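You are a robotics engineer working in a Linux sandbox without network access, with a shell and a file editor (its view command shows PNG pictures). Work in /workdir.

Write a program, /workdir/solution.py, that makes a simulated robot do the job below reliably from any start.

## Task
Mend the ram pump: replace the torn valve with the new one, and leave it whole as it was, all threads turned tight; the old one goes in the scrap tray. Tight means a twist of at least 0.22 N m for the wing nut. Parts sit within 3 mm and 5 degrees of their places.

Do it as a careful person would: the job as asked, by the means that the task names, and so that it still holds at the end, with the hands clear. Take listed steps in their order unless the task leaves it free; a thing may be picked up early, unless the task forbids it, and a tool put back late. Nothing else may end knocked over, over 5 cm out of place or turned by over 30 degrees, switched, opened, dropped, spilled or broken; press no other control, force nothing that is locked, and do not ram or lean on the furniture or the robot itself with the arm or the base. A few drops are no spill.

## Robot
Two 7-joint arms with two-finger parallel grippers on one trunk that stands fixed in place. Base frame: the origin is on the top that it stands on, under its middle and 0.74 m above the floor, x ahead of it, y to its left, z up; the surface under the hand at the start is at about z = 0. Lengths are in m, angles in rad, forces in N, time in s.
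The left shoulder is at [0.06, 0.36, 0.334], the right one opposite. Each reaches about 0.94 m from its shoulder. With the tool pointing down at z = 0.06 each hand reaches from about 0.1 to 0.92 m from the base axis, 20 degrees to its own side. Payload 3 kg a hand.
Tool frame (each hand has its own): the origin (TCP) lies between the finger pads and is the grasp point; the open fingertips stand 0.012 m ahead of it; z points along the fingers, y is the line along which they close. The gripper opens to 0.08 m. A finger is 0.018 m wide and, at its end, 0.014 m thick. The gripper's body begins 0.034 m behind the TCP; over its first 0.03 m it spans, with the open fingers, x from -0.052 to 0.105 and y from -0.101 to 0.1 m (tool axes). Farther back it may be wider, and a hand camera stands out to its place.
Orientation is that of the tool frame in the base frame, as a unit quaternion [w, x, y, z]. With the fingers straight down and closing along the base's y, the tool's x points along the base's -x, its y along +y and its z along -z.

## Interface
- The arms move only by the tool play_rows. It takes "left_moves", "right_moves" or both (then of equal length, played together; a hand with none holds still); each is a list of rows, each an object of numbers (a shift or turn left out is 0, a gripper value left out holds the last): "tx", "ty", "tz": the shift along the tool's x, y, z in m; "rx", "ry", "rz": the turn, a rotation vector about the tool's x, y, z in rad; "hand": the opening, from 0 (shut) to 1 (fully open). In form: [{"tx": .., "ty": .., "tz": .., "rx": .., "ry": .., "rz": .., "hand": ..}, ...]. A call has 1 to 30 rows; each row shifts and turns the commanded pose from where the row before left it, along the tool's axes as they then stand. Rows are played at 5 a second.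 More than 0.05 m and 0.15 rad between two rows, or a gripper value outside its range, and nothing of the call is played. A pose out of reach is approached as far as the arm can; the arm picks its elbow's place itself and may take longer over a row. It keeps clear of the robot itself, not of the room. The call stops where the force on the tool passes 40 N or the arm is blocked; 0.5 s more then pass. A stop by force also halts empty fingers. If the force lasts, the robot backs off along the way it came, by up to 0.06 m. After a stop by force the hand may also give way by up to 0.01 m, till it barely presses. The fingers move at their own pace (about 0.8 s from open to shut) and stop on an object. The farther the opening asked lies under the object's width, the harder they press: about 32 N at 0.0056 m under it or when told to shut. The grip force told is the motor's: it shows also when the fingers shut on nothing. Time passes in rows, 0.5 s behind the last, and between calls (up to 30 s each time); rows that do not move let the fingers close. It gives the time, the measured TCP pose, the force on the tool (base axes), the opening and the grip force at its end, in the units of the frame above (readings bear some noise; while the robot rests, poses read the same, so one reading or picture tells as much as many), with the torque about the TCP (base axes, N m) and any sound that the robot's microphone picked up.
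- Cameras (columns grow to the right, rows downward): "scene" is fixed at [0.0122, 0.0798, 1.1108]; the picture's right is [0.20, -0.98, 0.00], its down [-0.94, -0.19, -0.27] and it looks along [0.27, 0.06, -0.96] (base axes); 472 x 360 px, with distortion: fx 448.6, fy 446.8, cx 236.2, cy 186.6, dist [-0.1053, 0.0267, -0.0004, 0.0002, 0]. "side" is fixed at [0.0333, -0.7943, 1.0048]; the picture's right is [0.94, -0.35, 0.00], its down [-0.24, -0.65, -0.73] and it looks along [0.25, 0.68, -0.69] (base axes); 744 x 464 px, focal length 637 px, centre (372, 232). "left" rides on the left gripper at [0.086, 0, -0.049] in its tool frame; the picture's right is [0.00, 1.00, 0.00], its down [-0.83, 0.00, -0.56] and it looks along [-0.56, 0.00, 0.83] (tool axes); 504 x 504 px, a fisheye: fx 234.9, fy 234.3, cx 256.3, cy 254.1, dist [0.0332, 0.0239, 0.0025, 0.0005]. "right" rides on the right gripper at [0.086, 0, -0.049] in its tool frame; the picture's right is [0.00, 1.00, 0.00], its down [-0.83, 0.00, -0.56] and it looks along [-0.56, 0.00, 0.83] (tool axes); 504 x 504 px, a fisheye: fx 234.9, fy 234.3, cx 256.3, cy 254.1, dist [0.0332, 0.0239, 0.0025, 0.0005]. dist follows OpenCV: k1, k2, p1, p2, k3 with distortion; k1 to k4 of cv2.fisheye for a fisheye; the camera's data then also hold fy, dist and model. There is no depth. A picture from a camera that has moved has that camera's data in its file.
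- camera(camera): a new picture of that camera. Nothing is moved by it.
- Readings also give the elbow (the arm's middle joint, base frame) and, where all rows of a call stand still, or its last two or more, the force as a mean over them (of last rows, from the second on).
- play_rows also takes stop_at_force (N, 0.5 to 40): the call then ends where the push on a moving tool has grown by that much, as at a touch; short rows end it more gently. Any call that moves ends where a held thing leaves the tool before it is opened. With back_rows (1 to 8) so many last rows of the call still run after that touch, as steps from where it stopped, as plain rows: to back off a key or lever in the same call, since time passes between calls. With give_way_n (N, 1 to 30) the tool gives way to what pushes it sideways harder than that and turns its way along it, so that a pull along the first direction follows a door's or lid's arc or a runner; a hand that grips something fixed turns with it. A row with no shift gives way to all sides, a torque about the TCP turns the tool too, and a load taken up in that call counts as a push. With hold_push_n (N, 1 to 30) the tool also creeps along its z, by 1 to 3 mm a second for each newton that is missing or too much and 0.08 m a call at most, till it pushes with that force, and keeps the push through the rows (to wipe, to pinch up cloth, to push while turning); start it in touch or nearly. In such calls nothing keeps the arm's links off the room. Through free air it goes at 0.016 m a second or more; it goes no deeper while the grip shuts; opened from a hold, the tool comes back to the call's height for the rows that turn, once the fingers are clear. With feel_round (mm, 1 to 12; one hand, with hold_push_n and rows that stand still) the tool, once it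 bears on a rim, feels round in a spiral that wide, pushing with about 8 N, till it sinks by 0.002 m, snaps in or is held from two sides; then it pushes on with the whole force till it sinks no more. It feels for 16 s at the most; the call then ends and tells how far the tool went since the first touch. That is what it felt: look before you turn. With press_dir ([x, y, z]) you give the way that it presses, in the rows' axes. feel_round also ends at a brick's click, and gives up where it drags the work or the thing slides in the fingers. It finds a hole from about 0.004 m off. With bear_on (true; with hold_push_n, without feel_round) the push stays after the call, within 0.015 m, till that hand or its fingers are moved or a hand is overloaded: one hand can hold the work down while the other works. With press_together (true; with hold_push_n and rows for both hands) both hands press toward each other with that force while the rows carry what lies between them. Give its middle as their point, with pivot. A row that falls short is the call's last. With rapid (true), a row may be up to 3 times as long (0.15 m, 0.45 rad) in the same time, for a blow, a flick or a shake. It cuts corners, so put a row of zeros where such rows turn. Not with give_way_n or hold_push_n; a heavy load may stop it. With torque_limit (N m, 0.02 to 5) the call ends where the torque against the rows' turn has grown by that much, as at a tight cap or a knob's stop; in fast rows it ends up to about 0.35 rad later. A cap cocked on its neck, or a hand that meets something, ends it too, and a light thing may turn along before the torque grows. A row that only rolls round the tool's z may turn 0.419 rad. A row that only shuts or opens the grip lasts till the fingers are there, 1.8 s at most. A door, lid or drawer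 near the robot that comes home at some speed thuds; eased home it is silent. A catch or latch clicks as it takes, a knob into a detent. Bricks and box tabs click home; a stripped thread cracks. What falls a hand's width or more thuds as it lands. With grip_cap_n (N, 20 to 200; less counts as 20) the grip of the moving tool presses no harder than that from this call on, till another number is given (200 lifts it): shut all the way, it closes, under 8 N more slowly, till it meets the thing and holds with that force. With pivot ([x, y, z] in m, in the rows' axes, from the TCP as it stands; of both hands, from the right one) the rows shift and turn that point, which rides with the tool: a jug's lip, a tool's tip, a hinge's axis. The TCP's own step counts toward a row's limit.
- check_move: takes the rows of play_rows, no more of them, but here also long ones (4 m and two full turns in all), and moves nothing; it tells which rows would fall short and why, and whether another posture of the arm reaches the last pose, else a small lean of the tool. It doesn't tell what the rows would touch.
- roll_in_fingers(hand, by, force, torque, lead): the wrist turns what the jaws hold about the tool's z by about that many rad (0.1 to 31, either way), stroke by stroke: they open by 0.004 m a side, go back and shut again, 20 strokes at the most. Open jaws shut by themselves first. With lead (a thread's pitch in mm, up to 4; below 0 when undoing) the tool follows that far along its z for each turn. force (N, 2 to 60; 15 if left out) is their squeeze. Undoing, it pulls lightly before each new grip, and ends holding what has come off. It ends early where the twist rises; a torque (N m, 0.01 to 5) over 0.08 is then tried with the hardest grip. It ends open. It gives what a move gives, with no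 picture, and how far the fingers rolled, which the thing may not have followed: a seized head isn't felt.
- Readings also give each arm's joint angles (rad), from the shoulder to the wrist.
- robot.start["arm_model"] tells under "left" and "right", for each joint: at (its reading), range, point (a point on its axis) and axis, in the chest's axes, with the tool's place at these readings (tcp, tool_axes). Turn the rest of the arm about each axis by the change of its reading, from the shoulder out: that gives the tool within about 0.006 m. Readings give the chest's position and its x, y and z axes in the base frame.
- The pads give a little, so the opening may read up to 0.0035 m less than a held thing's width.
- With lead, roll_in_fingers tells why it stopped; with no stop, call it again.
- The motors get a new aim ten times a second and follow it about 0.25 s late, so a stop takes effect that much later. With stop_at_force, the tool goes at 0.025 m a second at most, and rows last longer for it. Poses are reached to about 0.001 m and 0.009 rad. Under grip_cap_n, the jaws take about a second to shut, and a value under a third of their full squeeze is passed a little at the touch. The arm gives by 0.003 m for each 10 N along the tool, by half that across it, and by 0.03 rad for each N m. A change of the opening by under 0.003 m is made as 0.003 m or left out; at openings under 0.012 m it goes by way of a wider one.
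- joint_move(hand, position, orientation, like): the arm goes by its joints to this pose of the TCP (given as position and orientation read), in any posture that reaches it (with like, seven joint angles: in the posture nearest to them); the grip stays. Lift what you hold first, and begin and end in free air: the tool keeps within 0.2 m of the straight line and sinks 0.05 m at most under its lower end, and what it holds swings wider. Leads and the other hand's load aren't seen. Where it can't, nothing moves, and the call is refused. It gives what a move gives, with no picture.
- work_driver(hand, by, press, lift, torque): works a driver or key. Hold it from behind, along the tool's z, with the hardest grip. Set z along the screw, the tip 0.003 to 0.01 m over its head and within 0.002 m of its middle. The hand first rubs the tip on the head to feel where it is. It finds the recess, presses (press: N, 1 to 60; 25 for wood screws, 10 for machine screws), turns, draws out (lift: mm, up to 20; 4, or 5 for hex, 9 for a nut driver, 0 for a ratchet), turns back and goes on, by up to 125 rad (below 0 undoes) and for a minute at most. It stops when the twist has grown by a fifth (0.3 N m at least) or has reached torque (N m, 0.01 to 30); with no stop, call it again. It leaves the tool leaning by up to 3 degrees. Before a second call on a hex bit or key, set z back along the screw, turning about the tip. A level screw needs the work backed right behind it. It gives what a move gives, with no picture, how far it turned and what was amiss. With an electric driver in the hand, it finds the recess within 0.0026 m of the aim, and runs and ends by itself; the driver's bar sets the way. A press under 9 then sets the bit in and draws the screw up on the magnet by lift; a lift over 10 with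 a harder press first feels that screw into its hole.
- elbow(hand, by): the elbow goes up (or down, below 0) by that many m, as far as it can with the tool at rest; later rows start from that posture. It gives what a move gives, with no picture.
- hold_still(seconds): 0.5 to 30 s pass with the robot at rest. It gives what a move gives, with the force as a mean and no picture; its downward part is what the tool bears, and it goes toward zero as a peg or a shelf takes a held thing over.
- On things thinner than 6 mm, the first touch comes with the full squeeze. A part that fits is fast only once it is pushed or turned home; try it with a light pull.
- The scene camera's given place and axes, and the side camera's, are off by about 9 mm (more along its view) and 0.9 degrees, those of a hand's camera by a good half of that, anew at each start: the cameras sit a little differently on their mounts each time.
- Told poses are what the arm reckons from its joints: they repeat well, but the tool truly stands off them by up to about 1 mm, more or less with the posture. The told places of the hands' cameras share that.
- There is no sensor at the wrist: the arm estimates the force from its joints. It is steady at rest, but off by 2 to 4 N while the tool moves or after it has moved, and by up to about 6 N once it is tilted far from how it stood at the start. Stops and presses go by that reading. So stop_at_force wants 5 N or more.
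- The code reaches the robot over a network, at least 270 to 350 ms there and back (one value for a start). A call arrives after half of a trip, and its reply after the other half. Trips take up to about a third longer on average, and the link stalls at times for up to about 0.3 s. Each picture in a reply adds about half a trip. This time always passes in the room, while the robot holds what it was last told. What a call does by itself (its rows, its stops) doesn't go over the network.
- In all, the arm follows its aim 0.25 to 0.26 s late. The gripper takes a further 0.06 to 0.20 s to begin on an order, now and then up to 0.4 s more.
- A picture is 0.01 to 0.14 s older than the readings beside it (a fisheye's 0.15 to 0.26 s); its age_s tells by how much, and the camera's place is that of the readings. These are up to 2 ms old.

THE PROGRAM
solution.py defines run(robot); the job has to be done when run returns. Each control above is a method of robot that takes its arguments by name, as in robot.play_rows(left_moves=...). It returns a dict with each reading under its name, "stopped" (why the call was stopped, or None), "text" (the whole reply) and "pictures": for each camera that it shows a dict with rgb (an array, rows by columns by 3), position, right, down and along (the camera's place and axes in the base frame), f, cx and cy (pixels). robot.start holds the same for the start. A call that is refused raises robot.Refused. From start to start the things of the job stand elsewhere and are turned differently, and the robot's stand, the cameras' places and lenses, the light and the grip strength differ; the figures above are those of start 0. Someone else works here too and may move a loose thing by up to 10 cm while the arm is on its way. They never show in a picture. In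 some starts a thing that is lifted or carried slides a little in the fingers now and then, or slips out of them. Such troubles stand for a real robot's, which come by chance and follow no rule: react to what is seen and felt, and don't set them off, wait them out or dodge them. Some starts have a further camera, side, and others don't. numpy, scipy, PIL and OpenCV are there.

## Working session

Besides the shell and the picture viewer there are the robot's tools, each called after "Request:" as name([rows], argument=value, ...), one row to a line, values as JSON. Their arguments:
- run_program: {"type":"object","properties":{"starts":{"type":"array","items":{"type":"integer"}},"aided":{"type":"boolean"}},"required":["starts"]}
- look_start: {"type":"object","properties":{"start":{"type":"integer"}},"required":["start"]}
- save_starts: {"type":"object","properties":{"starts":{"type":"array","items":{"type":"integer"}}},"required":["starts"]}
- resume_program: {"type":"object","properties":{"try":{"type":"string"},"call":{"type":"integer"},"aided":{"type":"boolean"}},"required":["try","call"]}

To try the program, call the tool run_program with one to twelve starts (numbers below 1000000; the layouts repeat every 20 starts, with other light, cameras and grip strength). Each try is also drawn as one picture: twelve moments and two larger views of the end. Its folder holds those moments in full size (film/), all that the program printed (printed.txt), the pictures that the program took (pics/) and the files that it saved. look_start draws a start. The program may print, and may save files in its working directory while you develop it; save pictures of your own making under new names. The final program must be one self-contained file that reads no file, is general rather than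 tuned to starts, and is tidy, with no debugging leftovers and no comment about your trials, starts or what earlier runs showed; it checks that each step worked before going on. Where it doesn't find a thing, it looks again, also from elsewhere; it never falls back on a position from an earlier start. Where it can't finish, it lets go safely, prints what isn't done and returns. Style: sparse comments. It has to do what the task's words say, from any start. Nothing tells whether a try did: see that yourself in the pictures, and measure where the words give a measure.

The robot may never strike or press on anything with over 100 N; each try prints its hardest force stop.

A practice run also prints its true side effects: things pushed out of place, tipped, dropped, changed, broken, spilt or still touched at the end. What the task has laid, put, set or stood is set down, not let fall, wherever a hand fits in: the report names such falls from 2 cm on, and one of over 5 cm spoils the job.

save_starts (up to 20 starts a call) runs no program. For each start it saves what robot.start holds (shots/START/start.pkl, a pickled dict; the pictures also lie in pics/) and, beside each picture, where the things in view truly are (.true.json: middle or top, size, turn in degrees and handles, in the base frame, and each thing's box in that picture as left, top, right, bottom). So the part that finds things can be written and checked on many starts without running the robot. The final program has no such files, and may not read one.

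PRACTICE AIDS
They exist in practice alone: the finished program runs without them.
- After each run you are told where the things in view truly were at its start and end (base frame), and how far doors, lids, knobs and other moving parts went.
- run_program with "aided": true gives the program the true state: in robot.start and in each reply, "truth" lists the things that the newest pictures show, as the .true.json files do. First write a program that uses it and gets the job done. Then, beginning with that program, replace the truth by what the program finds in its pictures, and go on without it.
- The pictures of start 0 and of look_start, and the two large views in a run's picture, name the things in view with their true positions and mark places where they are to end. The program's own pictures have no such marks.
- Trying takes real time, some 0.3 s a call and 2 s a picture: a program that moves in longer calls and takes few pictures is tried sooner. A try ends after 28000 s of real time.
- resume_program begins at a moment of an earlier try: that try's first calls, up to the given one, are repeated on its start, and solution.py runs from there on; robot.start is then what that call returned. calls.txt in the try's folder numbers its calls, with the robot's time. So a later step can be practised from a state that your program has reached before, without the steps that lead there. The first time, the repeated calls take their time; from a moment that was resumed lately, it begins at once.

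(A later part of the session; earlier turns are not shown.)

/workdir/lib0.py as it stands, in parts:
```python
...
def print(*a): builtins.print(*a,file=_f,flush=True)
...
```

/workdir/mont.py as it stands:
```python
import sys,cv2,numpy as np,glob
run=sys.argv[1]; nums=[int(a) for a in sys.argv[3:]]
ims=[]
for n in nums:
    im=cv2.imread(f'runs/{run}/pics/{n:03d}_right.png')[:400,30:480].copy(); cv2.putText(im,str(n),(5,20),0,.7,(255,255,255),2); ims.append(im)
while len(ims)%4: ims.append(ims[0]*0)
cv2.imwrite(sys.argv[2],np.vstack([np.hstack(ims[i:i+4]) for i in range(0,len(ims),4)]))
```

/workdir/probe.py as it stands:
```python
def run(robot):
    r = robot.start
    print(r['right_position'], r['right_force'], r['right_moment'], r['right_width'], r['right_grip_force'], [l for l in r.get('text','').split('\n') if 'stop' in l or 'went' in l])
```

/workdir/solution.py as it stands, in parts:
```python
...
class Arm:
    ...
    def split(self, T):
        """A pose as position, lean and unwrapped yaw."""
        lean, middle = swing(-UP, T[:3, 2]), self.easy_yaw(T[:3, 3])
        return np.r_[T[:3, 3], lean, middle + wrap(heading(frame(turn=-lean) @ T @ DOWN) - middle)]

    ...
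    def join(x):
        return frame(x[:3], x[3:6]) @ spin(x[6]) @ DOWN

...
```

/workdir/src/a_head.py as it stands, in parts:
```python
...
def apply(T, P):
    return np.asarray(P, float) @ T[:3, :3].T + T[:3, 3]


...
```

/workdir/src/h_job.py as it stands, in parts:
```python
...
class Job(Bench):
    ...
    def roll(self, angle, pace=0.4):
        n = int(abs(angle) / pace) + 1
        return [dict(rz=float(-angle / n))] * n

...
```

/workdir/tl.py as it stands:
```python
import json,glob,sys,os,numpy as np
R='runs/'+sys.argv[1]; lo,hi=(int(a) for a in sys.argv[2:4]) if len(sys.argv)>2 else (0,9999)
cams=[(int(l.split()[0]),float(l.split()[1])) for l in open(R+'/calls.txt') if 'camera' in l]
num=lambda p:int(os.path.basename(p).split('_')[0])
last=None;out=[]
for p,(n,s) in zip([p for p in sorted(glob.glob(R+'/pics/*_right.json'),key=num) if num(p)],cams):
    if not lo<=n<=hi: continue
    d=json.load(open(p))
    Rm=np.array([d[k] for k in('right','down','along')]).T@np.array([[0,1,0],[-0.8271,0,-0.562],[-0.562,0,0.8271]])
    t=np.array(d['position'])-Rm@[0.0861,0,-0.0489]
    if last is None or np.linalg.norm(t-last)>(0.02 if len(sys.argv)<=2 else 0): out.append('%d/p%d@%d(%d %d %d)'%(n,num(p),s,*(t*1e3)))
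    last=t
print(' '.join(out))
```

Request:
run_program(starts=[424,425,426,427,428,429,430,431,432,433,434,435])

```text
start 424: the program ran to its end; ended at 1662 s after 1140 calls; force stops 0; side effects: none; picture: runs/079_start424/film.png
truly, at the start (base frame, m): new valve middle [0.206, 0.055, 0.011], turned -102.0 degrees; air dome middle [0.32, 0.07, 0.132], turned -90.0 degrees; yoke bar middle [0.32, 0.07, 0.187], turned -90.0 degrees; wing nut middle [0.32, 0.125, 0.202], turned -90.0 degrees; wing nut middle [0.32, 0.015, 0.202], turned -90.0 degrees; ram scrap top [0.116, -0.146, 0.004], turned -34.0 degrees; leaflet middle [0.607, 0.356, 0.133], turned -96.0 degrees
truly, at the end (base frame, m): new valve middle [0.32, 0.07, 0.081], turned -60.0 degrees; air dome middle [0.319, 0.07, 0.132], turned -91.0 degrees; yoke bar middle [0.32, 0.07, 0.187], turned -90.0 degrees; wing nut middle [0.32, 0.125, 0.202], turned 65.0 degrees; wing nut middle [0.32, 0.015, 0.202], turned 48.0 degrees; torn valve middle [0.113, -0.15, 0.015], turned -98.0 degrees; ram scrap top [0.116, -0.146, 0.004], turned -34.0 degrees; tin oiler middle [0.45, -0.13, 0.088], turned -86.0 degrees
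Trying again: a move was stopped: stopped in row 21 (right hand): the held thing left the tool; the commanded pose is now the measured one
Trying again: a move was stopped: stopped in row 6 (right hand): the held thing left the tool; the commanded pose is now the measured one
Trying again: a move was stopped: stopped in row 5 (right hand): the held thing left the tool; the commanded pose is now the measured one
The pump is mended.

start 425: the program ran to its end; ended at 1519 s after 1051 calls; force stops 0; side effects: none; picture: runs/079_start425/film.png
truly, at the start (base frame, m): new valve middle [0.215, -0.079, 0.011], turned -25.0 degrees; air dome middle [0.32, 0.02, 0.132], turned -90.0 degrees; yoke bar middle [0.32, 0.02, 0.187], turned -90.0 degrees; wing nut middle [0.32, 0.075, 0.202], turned -90.0 degrees; wing nut middle [0.32, -0.035, 0.202], turned -90.0 degrees; ram scrap top [0.249, -0.242, 0.004], turned -114.0 degrees; tin oiler middle [0.45, -0.18, 0.088], turned -86.0 degrees; leaflet middle [0.623, 0.213, 0.133], turned -88.0 degrees
truly, at the end (base frame, m): new valve middle [0.319, 0.02, 0.081], turned 6.0 degrees; air dome middle [0.32, 0.02, 0.132], turned -89.0 degrees; yoke bar middle [0.319, 0.02, 0.187], turned -90.0 degrees; wing nut middle [0.32, 0.075, 0.202], turned -117.0 degrees; wing nut middle [0.32, -0.035, 0.202], turned -119.0 degrees; torn valve middle [0.248, -0.247, 0.015], turned -69.0 degrees; ram scrap top [0.249, -0.242, 0.004], turned -114.0 degrees; tin oiler middle [0.45, -0.18, 0.088], turned -86.0 degrees; scrap tray middle [0.249, -0.242, 0.014], turned -114.0 degrees; leaflet middle [0.623, 0.213, 0.133], turned -88.0 degrees
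The pump is mended.

start 426: the program ran to its end; ended at 1594 s after 1197 calls; force stops 1, the hardest at 40 N; side effects: none; picture: runs/079_start426/film.png
truly, at the start (base frame, m): new valve middle [0.285, -0.195, 0.011], turned -20.0 degrees; air dome middle [0.37, 0.12, 0.132], turned -90.0 degrees; yoke bar middle [0.37, 0.12, 0.187], turned -90.0 degrees; wing nut middle [0.37, 0.175, 0.202], turned -90.0 degrees; wing nut middle [0.37, 0.065, 0.202], turned -90.0 degrees; ram scrap top [0.431, -0.223, 0.004], turned -118.0 degrees; tin oiler middle [0.5, -0.08, 0.088], turned -86.0 degrees; leaflet middle [0.641, 0.446, 0.133], turned -100.0 degrees; scrap tray middle [0.431, -0.223, 0.014], turned -118.0 degrees
truly, at the end (base frame, m): new valve middle [0.37, 0.119, 0.081], turned -18.0 degrees; air dome middle [0.37, 0.12, 0.132], turned -91.0 degrees; yoke bar middle [0.371, 0.119, 0.187], turned -91.0 degrees; wing nut middle [0.37, 0.175, 0.202], turned -123.0 degrees; wing nut middle [0.37, 0.065, 0.202], turned -106.0 degrees; torn valve middle [0.432, -0.222, 0.015], turned -114.0 degrees; ram scrap top [0.431, -0.223, 0.004], turned -118.0 degrees; tin oiler middle [0.5, -0.08, 0.088], turned -86.0 degrees
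Trying again: the new valve is not where it should be
The pump is mended.

start 427: the program ran to its end; ended at 1983 s after 1358 calls; force stops 0; side effects: none; picture: runs/079_start427/film.png
truly, at the start (base frame, m): new valve middle [0.2, -0.044, 0.011], turned 165.0 degrees; air dome middle [0.27, 0.22, 0.132], turned -90.0 degrees; yoke bar middle [0.27, 0.22, 0.187], turned -90.0 degrees; wing nut middle [0.27, 0.275, 0.202], turned -90.0 degrees; wing nut middle [0.27, 0.165, 0.202], turned -90.0 degrees; ram scrap top [0.354, -0.147, 0.004], turned -68.0 degrees; tin oiler middle [0.4, 0.02, 0.088], turned -86.0 degrees; leaflet middle [0.49, 0.451, 0.133], turned -104.0 degrees; scrap tray middle [0.354, -0.147, 0.014], turned -68.0 degrees
truly, at the end (base frame, m): new valve middle [0.27, 0.22, 0.081], turned 126.0 degrees; air dome middle [0.271, 0.22, 0.132], turned -90.0 degrees; yoke bar middle [0.27, 0.221, 0.187], turned -90.0 degrees; wing nut middle [0.27, 0.275, 0.202], turned -104.0 degrees; wing nut middle [0.27, 0.165, 0.202], turned -105.0 degrees; torn valve middle [0.355, -0.147, 0.015], turned -84.0 degrees; ram scrap top [0.354, -0.147, 0.004], turned -68.0 degrees; tin oiler middle [0.4, 0.02, 0.088], turned -86.0 degrees; leaflet middle [0.49, 0.451, 0.133], turned -104.0 degrees
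Trying again: a move was stopped: stopped in row 15 (right hand): the held thing left the tool; the commanded pose is now the measured one
Trying again: a move was stopped: stopped in row 6 (right hand): the held thing left the tool; the commanded pose is now the measured one
The pump is mended.

start 428: the program ran to its end; ended at 1641 s after 1136 calls; force stops 0; side effects: none; picture: runs/079_start428/film.png
truly, at the start (base frame, m): new valve middle [0.241, 0.016, 0.011], turned -52.0 degrees; air dome middle [0.37, 0.12, 0.132], turned -90.0 degrees; yoke bar middle [0.37, 0.12, 0.187], turned -90.0 degrees; wing nut middle [0.37, 0.175, 0.202], turned -90.0 degrees; wing nut middle [0.37, 0.065, 0.202], turned -90.0 degrees; ram scrap top [0.127, -0.091, 0.004], turned -11.0 degrees; leaflet middle [0.62, 0.287, 0.133], turned -99.0 degrees
truly, at the end (base frame, m): new valve middle [0.37, 0.119, 0.081], turned -47.0 degrees; air dome middle [0.37, 0.12, 0.132], turned -91.0 degrees; yoke bar middle [0.37, 0.12, 0.187], turned -90.0 degrees; wing nut middle [0.37, 0.175, 0.202], turned -109.0 degrees; wing nut middle [0.37, 0.065, 0.202], turned -118.0 degrees; torn valve middle [0.125, -0.091, 0.015], turned -98.0 degrees; ram scrap top [0.127, -0.091, 0.004], turned -11.0 degrees; tin oiler middle [0.5, -0.08, 0.088], turned -86.0 degrees; leaflet middle [0.62, 0.287, 0.133], turned -99.0 degrees
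Trying again: the fingers missed the wing nut
The pump is mended.

start 429: the program ran to its end; ended at 1842 s after 1233 calls; force stops 0; side effects: none; picture: runs/079_start429/film.png
truly, at the start (base frame, m): new valve middle [0.401, -0.044, 0.011], turned -125.0 degrees; air dome middle [0.27, 0.07, 0.132], turned -90.0 degrees; yoke bar middle [0.27, 0.07, 0.187], turned -90.0 degrees; wing nut middle [0.27, 0.125, 0.202], turned -90.0 degrees; wing nut middle [0.27, 0.015, 0.202], turned -90.0 degrees; ram scrap top [0.2, -0.259, 0.004], turned -121.0 degrees; leaflet middle [0.454, 0.436, 0.133], turned -93.0 degrees
truly, at the end (base frame, m): new valve middle [0.27, 0.069, 0.081], turned 134.0 degrees; air dome middle [0.27, 0.07, 0.132], turned 60.0 degrees; yoke bar middle [0.27, 0.071, 0.187], turned -90.0 degrees; wing nut middle [0.27, 0.125, 0.202], turned -96.0 degrees; wing nut middle [0.27, 0.015, 0.202], turned -123.0 degrees; torn valve middle [0.212, -0.239, 0.015], turned -98.0 degrees; ram scrap top [0.2, -0.259, 0.004], turned -121.0 degrees; tin oiler middle [0.4, -0.13, 0.088], turned -86.0 degrees
Trying again: the air dome is not where it should be
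Trying again: the arm fell short of its way
Trying again: a pose was not reached
The pump is mended.

start 430: the program ran to its end; ended at 1582 s after 1041 calls; force stops 0; side effects: none; picture: runs/079_start430/film.png
truly, at the start (base frame, m): new valve middle [0.107, 0.118, 0.011], turned -169.0 degrees; air dome middle [0.27, 0.12, 0.132], turned -90.0 degrees; yoke bar middle [0.27, 0.12, 0.187], turned -90.0 degrees; wing nut middle [0.27, 0.175, 0.202], turned -90.0 degrees; wing nut middle [0.27, 0.065, 0.202], turned -90.0 degrees; ram scrap top [0.262, -0.15, 0.004], turned -61.0 degrees; tin oiler middle [0.4, -0.08, 0.088], turned -86.0 degrees; leaflet middle [0.472, 0.393, 0.133], turned -78.0 degrees
truly, at the end (base frame, m): new valve middle [0.27, 0.119, 0.081], turned 21.0 degrees; air dome middle [0.27, 0.12, 0.132], turned -91.0 degrees; yoke bar middle [0.27, 0.121, 0.187], turned -90.0 degrees; wing nut middle [0.27, 0.175, 0.202], turned -106.0 degrees; wing nut middle [0.27, 0.065, 0.202], turned -116.0 degrees; torn valve middle [0.263, -0.151, 0.015], turned -95.0 degrees; ram scrap top [0.262, -0.15, 0.004], turned -61.0 degrees; tin oiler middle [0.4, -0.08, 0.088], turned -86.0 degrees; leaflet middle [0.472, 0.393, 0.133], turned -78.0 degrees; scrap tray middle [0.262, -0.15, 0.014], turned -61.0 degrees
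The pump is mended.

start 431: the program ran to its end; ended at 1513 s after 1090 calls; force stops 0; side effects: none; picture: runs/079_start431/film.png
truly, at the start (base frame, m): new valve middle [0.474, 0.162, 0.011], turned 88.0 degrees; air dome middle [0.37, 0.17, 0.132], turned -90.0 degrees; yoke bar middle [0.37, 0.17, 0.187], turned -90.0 degrees; wing nut middle [0.37, 0.225, 0.202], turned -90.0 degrees; wing nut middle [0.37, 0.115, 0.202], turned -90.0 degrees; ram scrap top [0.118, 0.106, 0.004], turned 74.0 degrees; tin oiler middle [0.5, -0.03, 0.088], turned -86.0 degrees; leaflet middle [0.597, 0.481, 0.133], turned -96.0 degrees
truly, at the end (base frame, m): new valve middle [0.37, 0.17, 0.081], turned 160.0 degrees; air dome middle [0.37, 0.17, 0.132], turned -89.0 degrees; yoke bar middle [0.37, 0.17, 0.187], turned -90.0 degrees; wing nut middle [0.37, 0.225, 0.203], turned -82.0 degrees; wing nut middle [0.37, 0.115, 0.202], turned -149.0 degrees; torn valve middle [0.119, 0.105, 0.015], turned 21.0 degrees; ram scrap top [0.118, 0.106, 0.004], turned 74.0 degrees; tin oiler middle [0.5, -0.03, 0.088], turned -86.0 degrees; scrap tray middle [0.118, 0.106, 0.014], turned 74.0 degrees
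Trying again: the wing nut is not where it should be
The pump is mended.

start 432: the program ran to its end; ended at 1664 s after 1188 calls; force stops 0; side effects: none; picture: runs/079_start432/film.png
truly, at the start (base frame, m): new valve middle [0.363, -0.119, 0.011], turned -154.0 degrees; air dome middle [0.32, 0.07, 0.132], turned -90.0 degrees; yoke bar middle [0.32, 0.07, 0.187], turned -90.0 degrees; wing nut middle [0.32, 0.125, 0.202], turned -90.0 degrees; wing nut middle [0.32, 0.015, 0.202], turned -90.0 degrees; ram scrap top [0.176, 0.053, 0.004], turned 3.0 degrees; leaflet middle [0.5, 0.339, 0.133], turned -86.0 degrees; tin oiler middle [0.45, -0.13, 0.088], turned -86.0 degrees
truly, at the end (base frame, m): new valve middle [0.32, 0.07, 0.081], turned 83.0 degrees; air dome middle [0.319, 0.07, 0.132], turned -92.0 degrees; yoke bar middle [0.32, 0.07, 0.187], turned -90.0 degrees; wing nut middle [0.32, 0.125, 0.202], turned -126.0 degrees; wing nut middle [0.32, 0.015, 0.202], turned 68.0 degrees; torn valve middle [0.176, 0.054, 0.015], turned -100.0 degrees; ram scrap top [0.176, 0.053, 0.004], turned 3.0 degrees; scrap tray middle [0.176, 0.053, 0.014], turned 3.0 degrees; tin oiler middle [0.45, -0.13, 0.088], turned -86.0 degrees; leaflet middle [0.5, 0.339, 0.133], turned -86.0 degrees
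Trying again: a move was stopped: stopped in row 6 (right hand): the held thing left the tool; the commanded pose is now the measured one
Trying again: a move was stopped: stopped in row 5 (right hand): the held thing left the tool; the commanded pose is now the measured one
The pump is mended.

start 433: the program ran to its end; ended at 1684 s after 1183 calls; force stops 0; side effects: none; picture: runs/079_start433/film.png
truly, at the start (base frame, m): new valve middle [0.132, -0.074, 0.011], turned 72.0 degrees; air dome middle [0.27, 0.12, 0.132], turned -90.0 degrees; yoke bar middle [0.27, 0.12, 0.187], turned -90.0 degrees; wing nut middle [0.27, 0.175, 0.202], turned -90.0 degrees; wing nut middle [0.27, 0.065, 0.202], turned -90.0 degrees; ram scrap top [0.307, -0.226, 0.004], turned -97.0 degrees; leaflet middle [0.482, 0.517, 0.133], turned -106.0 degrees; tin oiler middle [0.4, -0.08, 0.088], turned -86.0 degrees
truly, at the end (base frame, m): new valve middle [0.27, 0.12, 0.081], turned 10.0 degrees; air dome middle [0.27, 0.12, 0.132], turned -90.0 degrees; yoke bar middle [0.27, 0.12, 0.187], turned -90.0 degrees; wing nut middle [0.27, 0.175, 0.202], turned -109.0 degrees; wing nut middle [0.27, 0.065, 0.202], turned 65.0 degrees; torn valve middle [0.308, -0.228, 0.015], turned -111.0 degrees; ram scrap top [0.307, -0.226, 0.004], turned -97.0 degrees; tin oiler middle [0.4, -0.08, 0.088], turned -86.0 degrees; leaflet middle [0.482, 0.517, 0.133], turned -106.0 degrees
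Trying again: the fingers missed the wing nut
Trying again: the wing nut is not where it should be
The pump is mended.

start 434: the program ran to its end; ended at 1463 s after 1020 calls; force stops 0; side effects: none; picture: runs/079_start434/film.png
truly, at the start (base frame, m): new valve middle [0.338, -0.036, 0.011], turned -54.0 degrees; air dome middle [0.32, 0.17, 0.132], turned -90.0 degrees; yoke bar middle [0.32, 0.17, 0.187], turned -90.0 degrees; wing nut middle [0.32, 0.225, 0.202], turned -90.0 degrees; wing nut middle [0.32, 0.115, 0.202], turned -90.0 degrees; ram scrap top [0.422, -0.184, 0.004], turned -63.0 degrees; leaflet middle [0.536, 0.391, 0.133], turned -101.0 degrees; tin oiler middle [0.45, -0.03, 0.088], turned -86.0 degrees
truly, at the end (base frame, m): new valve middle [0.32, 0.17, 0.081], turned 32.0 degrees; air dome middle [0.32, 0.17, 0.132], turned -91.0 degrees; yoke bar middle [0.32, 0.169, 0.187], turned -90.0 degrees; wing nut middle [0.32, 0.225, 0.202], turned 75.0 degrees; wing nut middle [0.32, 0.115, 0.202], turned 57.0 degrees; torn valve middle [0.424, -0.184, 0.015], turned -85.0 degrees; ram scrap top [0.422, -0.184, 0.004], turned -63.0 degrees; tin oiler middle [0.45, -0.03, 0.088], turned -86.0 degrees; leaflet middle [0.536, 0.391, 0.133], turned -101.0 degrees
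The pump is mended.

start 435: the program ran to its end; ended at 1599 s after 1082 calls; force stops 0; side effects: none; picture: runs/079_start435/film.png
truly, at the start (base frame, m): new valve middle [0.308, -0.049, 0.011], turned 90.0 degrees; air dome middle [0.37, 0.17, 0.132], turned -90.0 degrees; yoke bar middle [0.37, 0.17, 0.187], turned -90.0 degrees; wing nut middle [0.37, 0.225, 0.202], turned -90.0 degrees; wing nut middle [0.37, 0.115, 0.202], turned -90.0 degrees; ram scrap top [0.446, -0.199, 0.004], turned -95.0 degrees; leaflet middle [0.582, 0.529, 0.133], turned -93.0 degrees; tin oiler middle [0.5, -0.03, 0.088], turned -86.0 degrees; scrap tray middle [0.446, -0.199, 0.014], turned -95.0 degrees
truly, at the end (base frame, m): new valve middle [0.37, 0.17, 0.081], turned 55.0 degrees; air dome middle [0.37, 0.171, 0.132], turned -156.0 degrees; yoke bar middle [0.371, 0.171, 0.187], turned -90.0 degrees; wing nut middle [0.37, 0.225, 0.202], turned 56.0 degrees; wing nut middle [0.37, 0.115, 0.202], turned -116.0 degrees; torn valve middle [0.447, -0.201, 0.015], turned -98.0 degrees; ram scrap top [0.446, -0.199, 0.004], turned -95.0 degrees; tin oiler middle [0.5, -0.03, 0.088], turned -86.0 degrees
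Trying again: a move was stopped: stopped in row 1 (right hand): the held thing left the tool; the commanded pose is now the measured one
Trying again: a move was stopped: stopped in row 5 (right hand): the held thing left the tool; the commanded pose is now the measured one
Trying again: a move was stopped: stopped in row 5 (right hand): the held thing left the tool; the commanded pose is now the measured one
The pump is mended.
```

```bash
cd /workdir && cp probe.py solution.py; python tl.py 079_start426 | cut -c1-1500; python - <<'E'
def seq(r):
    a=[l.split() for l in open(f'runs/{r}/calls.txt')]; t=[0]+[float(x[1]) for x in a]
    return [(i+1,x[3],t[i+1]-t[i]) for i,x in enumerate(a)]
a=seq('079_start426')
print(' '.join({'camera':f'|C{n}','check_move':'k','joint_move':'J'}.get(k,'%.1f'%d) for n,k,d in a[365:430]))
E
```

```text
6/p7@7(320 -219 419) 9/p10@11(280 79 420) 12/p15@18(399 120 420) 15/p19@22(420 -199 419) 19/p24@28(376 122 379) 23/p29@33(378 123 270) 35/p44@49(377 122 379) 39/p49@60(307 -171 253) 43/p54@64(306 -172 277) 56/p70@81(431 -225 308) 74/p92@111(370 175 251) 86/p106@128(371 175 208) 206/p241@295(360 -120 45) 212/p247@303(359 -119 65) 219/p255@313(370 65 251) 229/p266@328(371 65 207) 346/p390@494(390 -389 46) 362/p407@520(370 120 228) 368/p414@529(255 -89 44) 388/p435@558(370 120 180) 395/p442@567(180 74 122) 417/p465@598(370 120 126) 423/p471@608(433 -221 92) 427/p475@610(431 -222 64) 440/p489@628(432 -222 119) 461/p511@658(286 -194 119) 464/p514@661(285 -193 65) 473/p523@676(309 -177 140) 489/p540@695(309 -176 179) 505/p556@712(328 -206 140) 593/p645@761(264 -217 109) 596/p648@764(250 -240 61) 602/p655@773(239 -260 47) 610/p663@783(569 -285 53) 616/p669@793(595 -283 67) 623/p676@799(571 -284 120) 626/p679@802(570 -284 65) 641/p695@826(370 120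 126) 649/p704@852(370 119 90) 654/p709@858(370 120 129) 662/p717@867(180 74 193) 665/p720@870(180 74 138) 681/p736@892(370 120 181) 693/p749@906(370 120 204) 701/p757@915(255 -89 114) 704/p760@917(254 -89 58) 717/p773@937(370 120 228) 725/p782@953(371 119 196) 729/p786@957(371 119 236) 736/p793@966(390 -389 115) 739/p796@969(390 -389 60) 757/p814@998(370 65 230) 871/p931@1155(360 -119 115) 874/p934@1158(360 -120 60) 880/p940@1167(359 -120 40) 889/p950@1181(370 176 229) 1001/p1064@1338(371 65 252) 1011/p1074@1351(370 65 208) 1017/p1080@1359(3
1.0 1.1 |C368 3.0 2.5 1.2 1.4 1.0 |C374 1.7 k 1.0 3.0 1.3 1.0 1.0 1.0 3.3 1.0 1.9 1.6 1.0 |C388 k k 1.0 4.4 1.0 1.0 |C395 3.1 2.0 1.0 1.0 1.4 1.4 1.1 |C403 1.7 k 1.1 2.8 1.4 1.0 1.0 3.2 1.0 1.0 1.4 2.4 1.1 |C417 k k 1.2 4.8 1.0 |C423 k 1.0 1.0 |C427 1.3 |C429 3.7
```

```bash
cd /workdir && python mont.py 079_start426 /tmp/m1.png 514 523 540 556 645 648 655 663; python - <<'E'
def seq(r):
    a=[l.split() for l in open(f'/workdir/runs/{r}/calls.txt')]; t=[0]+[float(x[1]) for x in a]
    return [(i+1,x[3],t[i+1]-t[i]) for i,x in enumerate(a)]
a=seq('079_start426')
import itertools
s=[{'camera':f'|C{n}','check_move':'k','joint_move':'J'}.get(k,'%.1f'%d) for n,k,d in a[500:705]]
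print(' '.join(k if len(list(g))<2 or k!='k' else 'k+' for k,g in itertools.groupby(s)))
E
```

```text
|C501 k 1.5 1.0 |C505 k 3.0 1.0 |C509 k 2.9 1.0 |C513 k 3.0 1.0 |C517 k+ 1.0 k 5.0 1.0 |C593 1.4 1.0 |C596 4.1 1.0 1.4 2.0 1.0 |C602 k+ 1.0 4.0 1.0 |C610 2.9 2.2 1.4 0.9 |C616 k 1.0 k 1.9 0.9 1.1 |C623 1.5 1.0 |C626 4.3 1.1 1.0 1.2 2.0 1.0 |C635 k 1.0 6.8 1.4 1.0 |C641 1.3 1.0 2.3 18.6 1.0 |C649 2.3 1.4 1.1 1.0 |C654 k 1.4 k 1.2 2.4 1.0 |C662 1.5 1.0 |C665 4.3 1.0 1.9 1.8 1.0 |C674 k 1.0 4.0 1.0 |C681 1.5 1.0 2.6 1.0 |C688 1.4 1.2 1.4 1.0 |C693 k 1.4 k 1.0 2.8 1.0 |C701 1.4 1.0 |C704 4.1
```

Request:
resume_program(try="079_start426", call=461)

```text
start 426: the program ran to its end; ended at 659 s after 0 calls; force stops 1, the hardest at 40 N; side effects: none; picture: runs/080_start426/film.png
truly, at the start (base frame, m): new valve middle [0.285, -0.195, 0.011], turned -20.0 degrees; air dome middle [0.37, 0.12, 0.132], turned -90.0 degrees; yoke bar middle [0.37, 0.12, 0.187], turned -90.0 degrees; wing nut middle [0.37, 0.175, 0.202], turned -90.0 degrees; wing nut middle [0.37, 0.065, 0.202], turned -90.0 degrees; ram scrap top [0.431, -0.223, 0.004], turned -118.0 degrees; tin oiler middle [0.5, -0.08, 0.088], turned -86.0 degrees; leaflet middle [0.641, 0.446, 0.133], turned -100.0 degrees; scrap tray middle [0.431, -0.223, 0.014], turned -118.0 degrees
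truly, at the end (base frame, m): new valve middle [0.285, -0.195, 0.011], turned -20.0 degrees; air dome middle [0.18, 0.074, 0.062], turned -25.0 degrees; yoke bar middle [0.254, -0.09, 0.005], turned -75.0 degrees; wing nut middle [0.359, -0.121, 0.011], turned 150.0 degrees; wing nut middle [0.389, -0.39, 0.011], turned 136.0 degrees; torn valve middle [0.432, -0.222, 0.015], turned -114.0 degrees; ram scrap top [0.431, -0.223, 0.004], turned -118.0 degrees; scrap tray middle [0.431, -0.223, 0.014], turned -118.0 degrees; tin oiler middle [0.5, -0.08, 0.088], turned -86.0 degrees
[0.286, -0.1952, 0.12] [0.0, 0.3, -0.1] [-0.16, 0.22, -0.03] 0.0362 0.1 []
```

```bash
cd /workdir && cp final_v10.py solution.py
```

```text
(no output)
```

```bash
cd /workdir && cp probe.py solution.py
```

```text
(no output)
```

Request:
resume_program(try="079_start426", call=397)

```text
start 426: the program ran to its end; ended at 573 s after 0 calls; force stops 0; side effects: ram dome is still touched; picture: runs/081_start426/film.png
truly, at the start (base frame, m): new valve middle [0.285, -0.195, 0.011], turned -20.0 degrees; air dome middle [0.37, 0.12, 0.132], turned -90.0 degrees; yoke bar middle [0.37, 0.12, 0.187], turned -90.0 degrees; wing nut middle [0.37, 0.175, 0.202], turned -90.0 degrees; wing nut middle [0.37, 0.065, 0.202], turned -90.0 degrees; ram scrap top [0.431, -0.223, 0.004], turned -118.0 degrees; tin oiler middle [0.5, -0.08, 0.088], turned -86.0 degrees; leaflet middle [0.641, 0.446, 0.133], turned -100.0 degrees; scrap tray middle [0.431, -0.223, 0.014], turned -118.0 degrees
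truly, at the end (base frame, m): new valve middle [0.285, -0.195, 0.011], turned -20.0 degrees; air dome middle [0.18, 0.074, 0.062], turned -25.0 degrees; yoke bar middle [0.254, -0.09, 0.005], turned -75.0 degrees; wing nut middle [0.359, -0.121, 0.011], turned 150.0 degrees; wing nut middle [0.389, -0.39, 0.011], turned 136.0 degrees; torn valve middle [0.37, 0.12, 0.081], turned -90.0 degrees; ram scrap top [0.431, -0.223, 0.004], turned -118.0 degrees; tin oiler middle [0.5, -0.08, 0.088], turned -86.0 degrees; scrap tray middle [0.431, -0.223, 0.014], turned -118.0 degrees
[0.1798, 0.0745, 0.0932] [-1.1, 0.3, -3.0] [0.0, -0.02, 0.02] 0.0569 37.1 ["stopped in row 6 (right hand): the force on the tool changed by as much as was asked; the commanded pose now lies on the row's line, as far along as the tool got"]
```

```bash
cd /workdir && cp final_v10.py solution.py
```

```text
(no output)
```

View /tmp/m1.png

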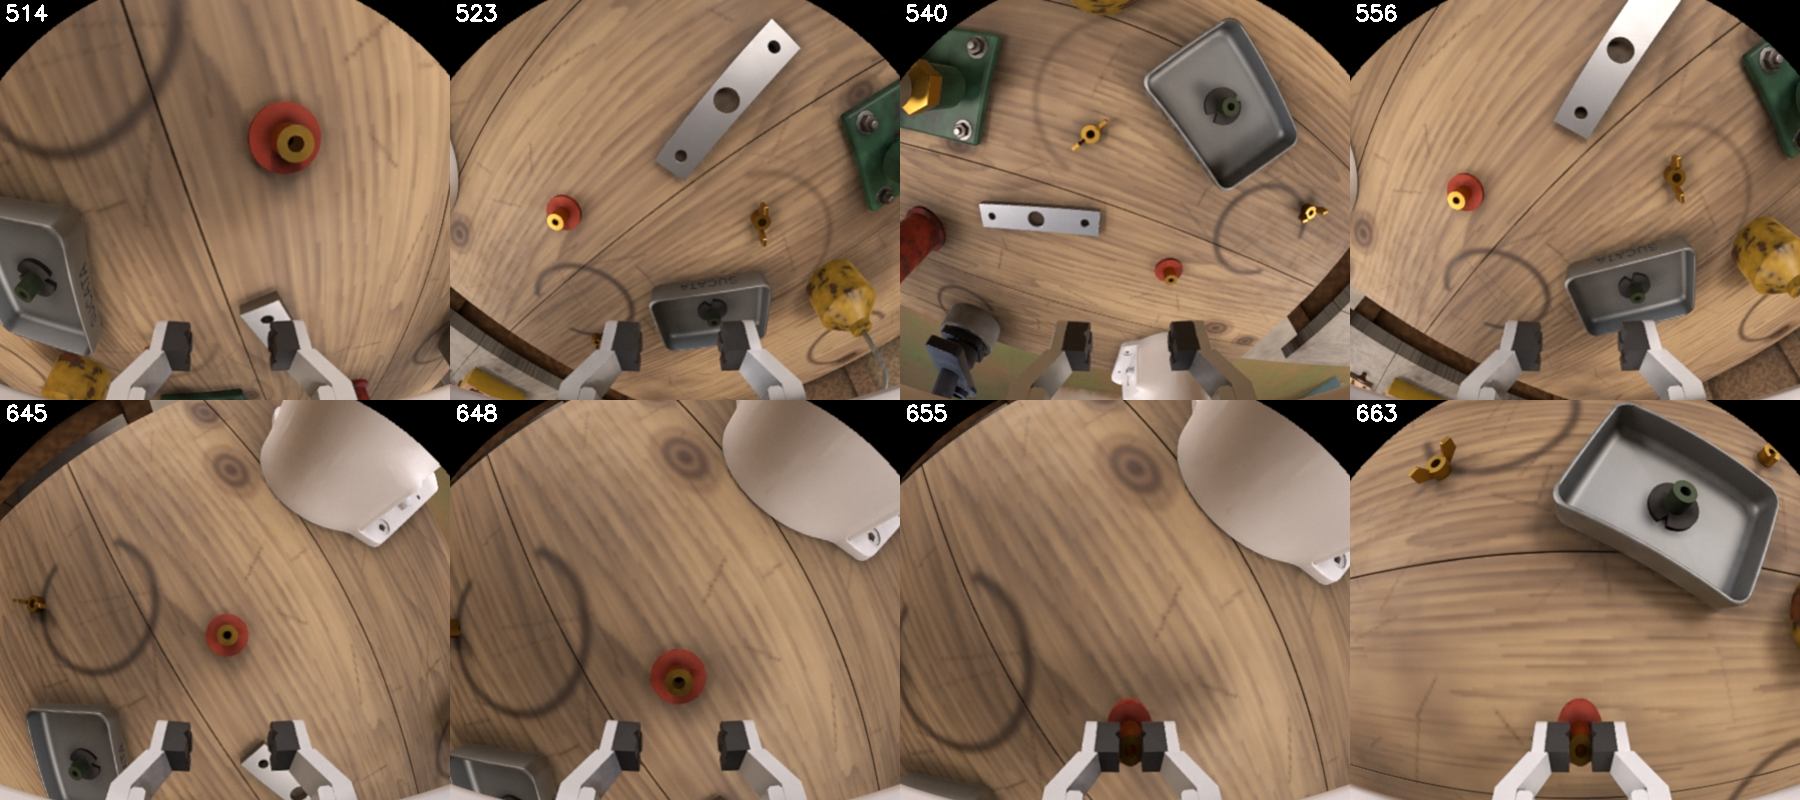

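```bash
cd /workdir && cp probe.py solution.py
```

```text
(no output)
```

Request:
resume_program(try="079_start426", call=399)

```text
start 426: the program ran to its end; ended at 575 s after 0 calls; force stops 1, the hardest at 40 N; side effects: ram dome is still touched; picture: runs/082_start426/film.png
truly, at the start (base frame, m): new valve middle [0.285, -0.195, 0.011], turned -20.0 degrees; air dome middle [0.37, 0.12, 0.132], turned -90.0 degrees; yoke bar middle [0.37, 0.12, 0.187], turned -90.0 degrees; wing nut middle [0.37, 0.175, 0.202], turned -90.0 degrees; wing nut middle [0.37, 0.065, 0.202], turned -90.0 degrees; ram scrap top [0.431, -0.223, 0.004], turned -118.0 degrees; tin oiler middle [0.5, -0.08, 0.088], turned -86.0 degrees; leaflet middle [0.641, 0.446, 0.133], turned -100.0 degrees; scrap tray middle [0.431, -0.223, 0.014], turned -118.0 degrees
truly, at the end (base frame, m): new valve middle [0.285, -0.195, 0.011], turned -20.0 degrees; air dome middle [0.18, 0.074, 0.062], turned -25.0 degrees; yoke bar middle [0.254, -0.09, 0.005], turned -75.0 degrees; wing nut middle [0.359, -0.121, 0.011], turned 150.0 degrees; wing nut middle [0.389, -0.39, 0.011], turned 136.0 degrees; torn valve middle [0.37, 0.12, 0.081], turned -90.0 degrees; ram scrap top [0.431, -0.223, 0.004], turned -118.0 degrees; tin oiler middle [0.5, -0.08, 0.088], turned -86.0 degrees; scrap tray middle [0.431, -0.223, 0.014], turned -118.0 degrees
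[0.1799, 0.0751, 0.0931] [-0.8, 0.9, -0.1] [-0.18, 0.09, -0.03] 0.0702 0.1 ['stops so far: 1, the hardest at 40 N', 'stopped in row 1 (right hand): the force on the tool passed its limit at 40 N (the readings are from after the stop); the commanded pose is now the measured one']
```

```bash
cd /workdir && cp final_v10.py solution.py
```

```text
(no output)
```

```bash
cd /workdir && cat > solution.py <<'E'
import numpy as np
from scipy.spatial.transform import Rotation
def run(robot):
    rng = np.random.default_rng(0); S = dict(r=robot.start); out = {}
    p0 = np.array(robot.start['right_position']); R0 = Rotation.from_quat(np.roll(robot.start['right_orientation'], -1))
    def play(tag, rows, **k):
        r = S['r'] = robot.play_rows(right_moves=rows, **k)
        if 'limit' in (r['stopped'] or ''): out.setdefault(S['h'], []).append((tag, round(r['right_position'][2] * 1e3, 1), r['right_width']))
        return r
    def goto(z):
        r = S['r']; R = Rotation.from_quat(np.roll(r['right_orientation'], -1))
        d = R.inv().apply(np.r_[p0[:2], z] - r['right_position']); w = (R.inv() * R0).as_rotvec()
        play('goto', [dict(zip(('tx', 'ty', 'tz', 'rx', 'ry', 'rz'), map(float, np.r_[d, w] / 3)))] * 3)
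    S['h'] = 0; play('open', [dict(hand=1.0)]); play('open', [dict(hand=1.0)]); zs = {}
    for k in range(66):
        h = S['h'] = (91.5, 93, 95)[k % 3]
        goto(0.1); goto(h / 1000); goto(h / 1000); z0 = S['r']['right_position'][2]
        play('close', [dict(hand=0.0)]); play('up', [dict(tz=-0.004)] * 3); play('down', [dict(tz=0.004)] * 2)
        r = play('touch', [dict(tz=0.001)] * 12, stop_at_force=6); zs.setdefault(h, []).append((z0 * 1e3, r['right_position'][2] * 1e3, r['right_width'] * 1e3))
        play('ease', [dict(tz=-0.0015)])
        if play('open', [dict(hand=1.0)])['stopped']: play('open2', [dict(hand=1.0)])
    for h in zs: print(h, np.mean(zs[h], 0).round(1), np.std(zs[h], 0).round(1), out.get(h))
E
```

```text
(no output)
```

Request:
resume_program(try="079_start426", call=397)

```text
start 426: the program ran to its end; ended at 1460 s after 596 calls; force stops 1, the hardest at 40 N; side effects: none; picture: runs/083_start426/film.png
truly, at the start (base frame, m): new valve middle [0.285, -0.195, 0.011], turned -20.0 degrees; air dome middle [0.37, 0.12, 0.132], turned -90.0 degrees; yoke bar middle [0.37, 0.12, 0.187], turned -90.0 degrees; wing nut middle [0.37, 0.175, 0.202], turned -90.0 degrees; wing nut middle [0.37, 0.065, 0.202], turned -90.0 degrees; ram scrap top [0.431, -0.223, 0.004], turned -118.0 degrees; tin oiler middle [0.5, -0.08, 0.088], turned -86.0 degrees; leaflet middle [0.641, 0.446, 0.133], turned -100.0 degrees; scrap tray middle [0.431, -0.223, 0.014], turned -118.0 degrees
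truly, at the end (base frame, m): new valve middle [0.285, -0.195, 0.011], turned -20.0 degrees; air dome middle [0.183, 0.066, 0.062], turned -27.0 degrees; yoke bar middle [0.254, -0.09, 0.005], turned -75.0 degrees; wing nut middle [0.359, -0.121, 0.011], turned 150.0 degrees; wing nut middle [0.389, -0.39, 0.011], turned 136.0 degrees; torn valve middle [0.37, 0.12, 0.081], turned -90.0 degrees; ram scrap top [0.431, -0.223, 0.004], turned -118.0 degrees; tin oiler middle [0.5, -0.08, 0.088], turned -86.0 degrees; scrap tray middle [0.431, -0.223, 0.014], turned -118.0 degrees
91.5 [91.5 91.7 56.9] [0.3 0.4 0. ] None
93 [93.1 93.3 56.9] [0.4 0.3 0. ] [('touch', 93.2, 0.0569)]
95 [95.2 95.8 56.8] [0.5 2.6 0.4] None
```

```bash
cd /workdir && cp solution.py exp_dome.py; cp final_v10.py solution.py
```

```text
(no output)
```

```bash
cd /workdir && cmp solution.py final_v10.py && echo same
```

```text
same
```

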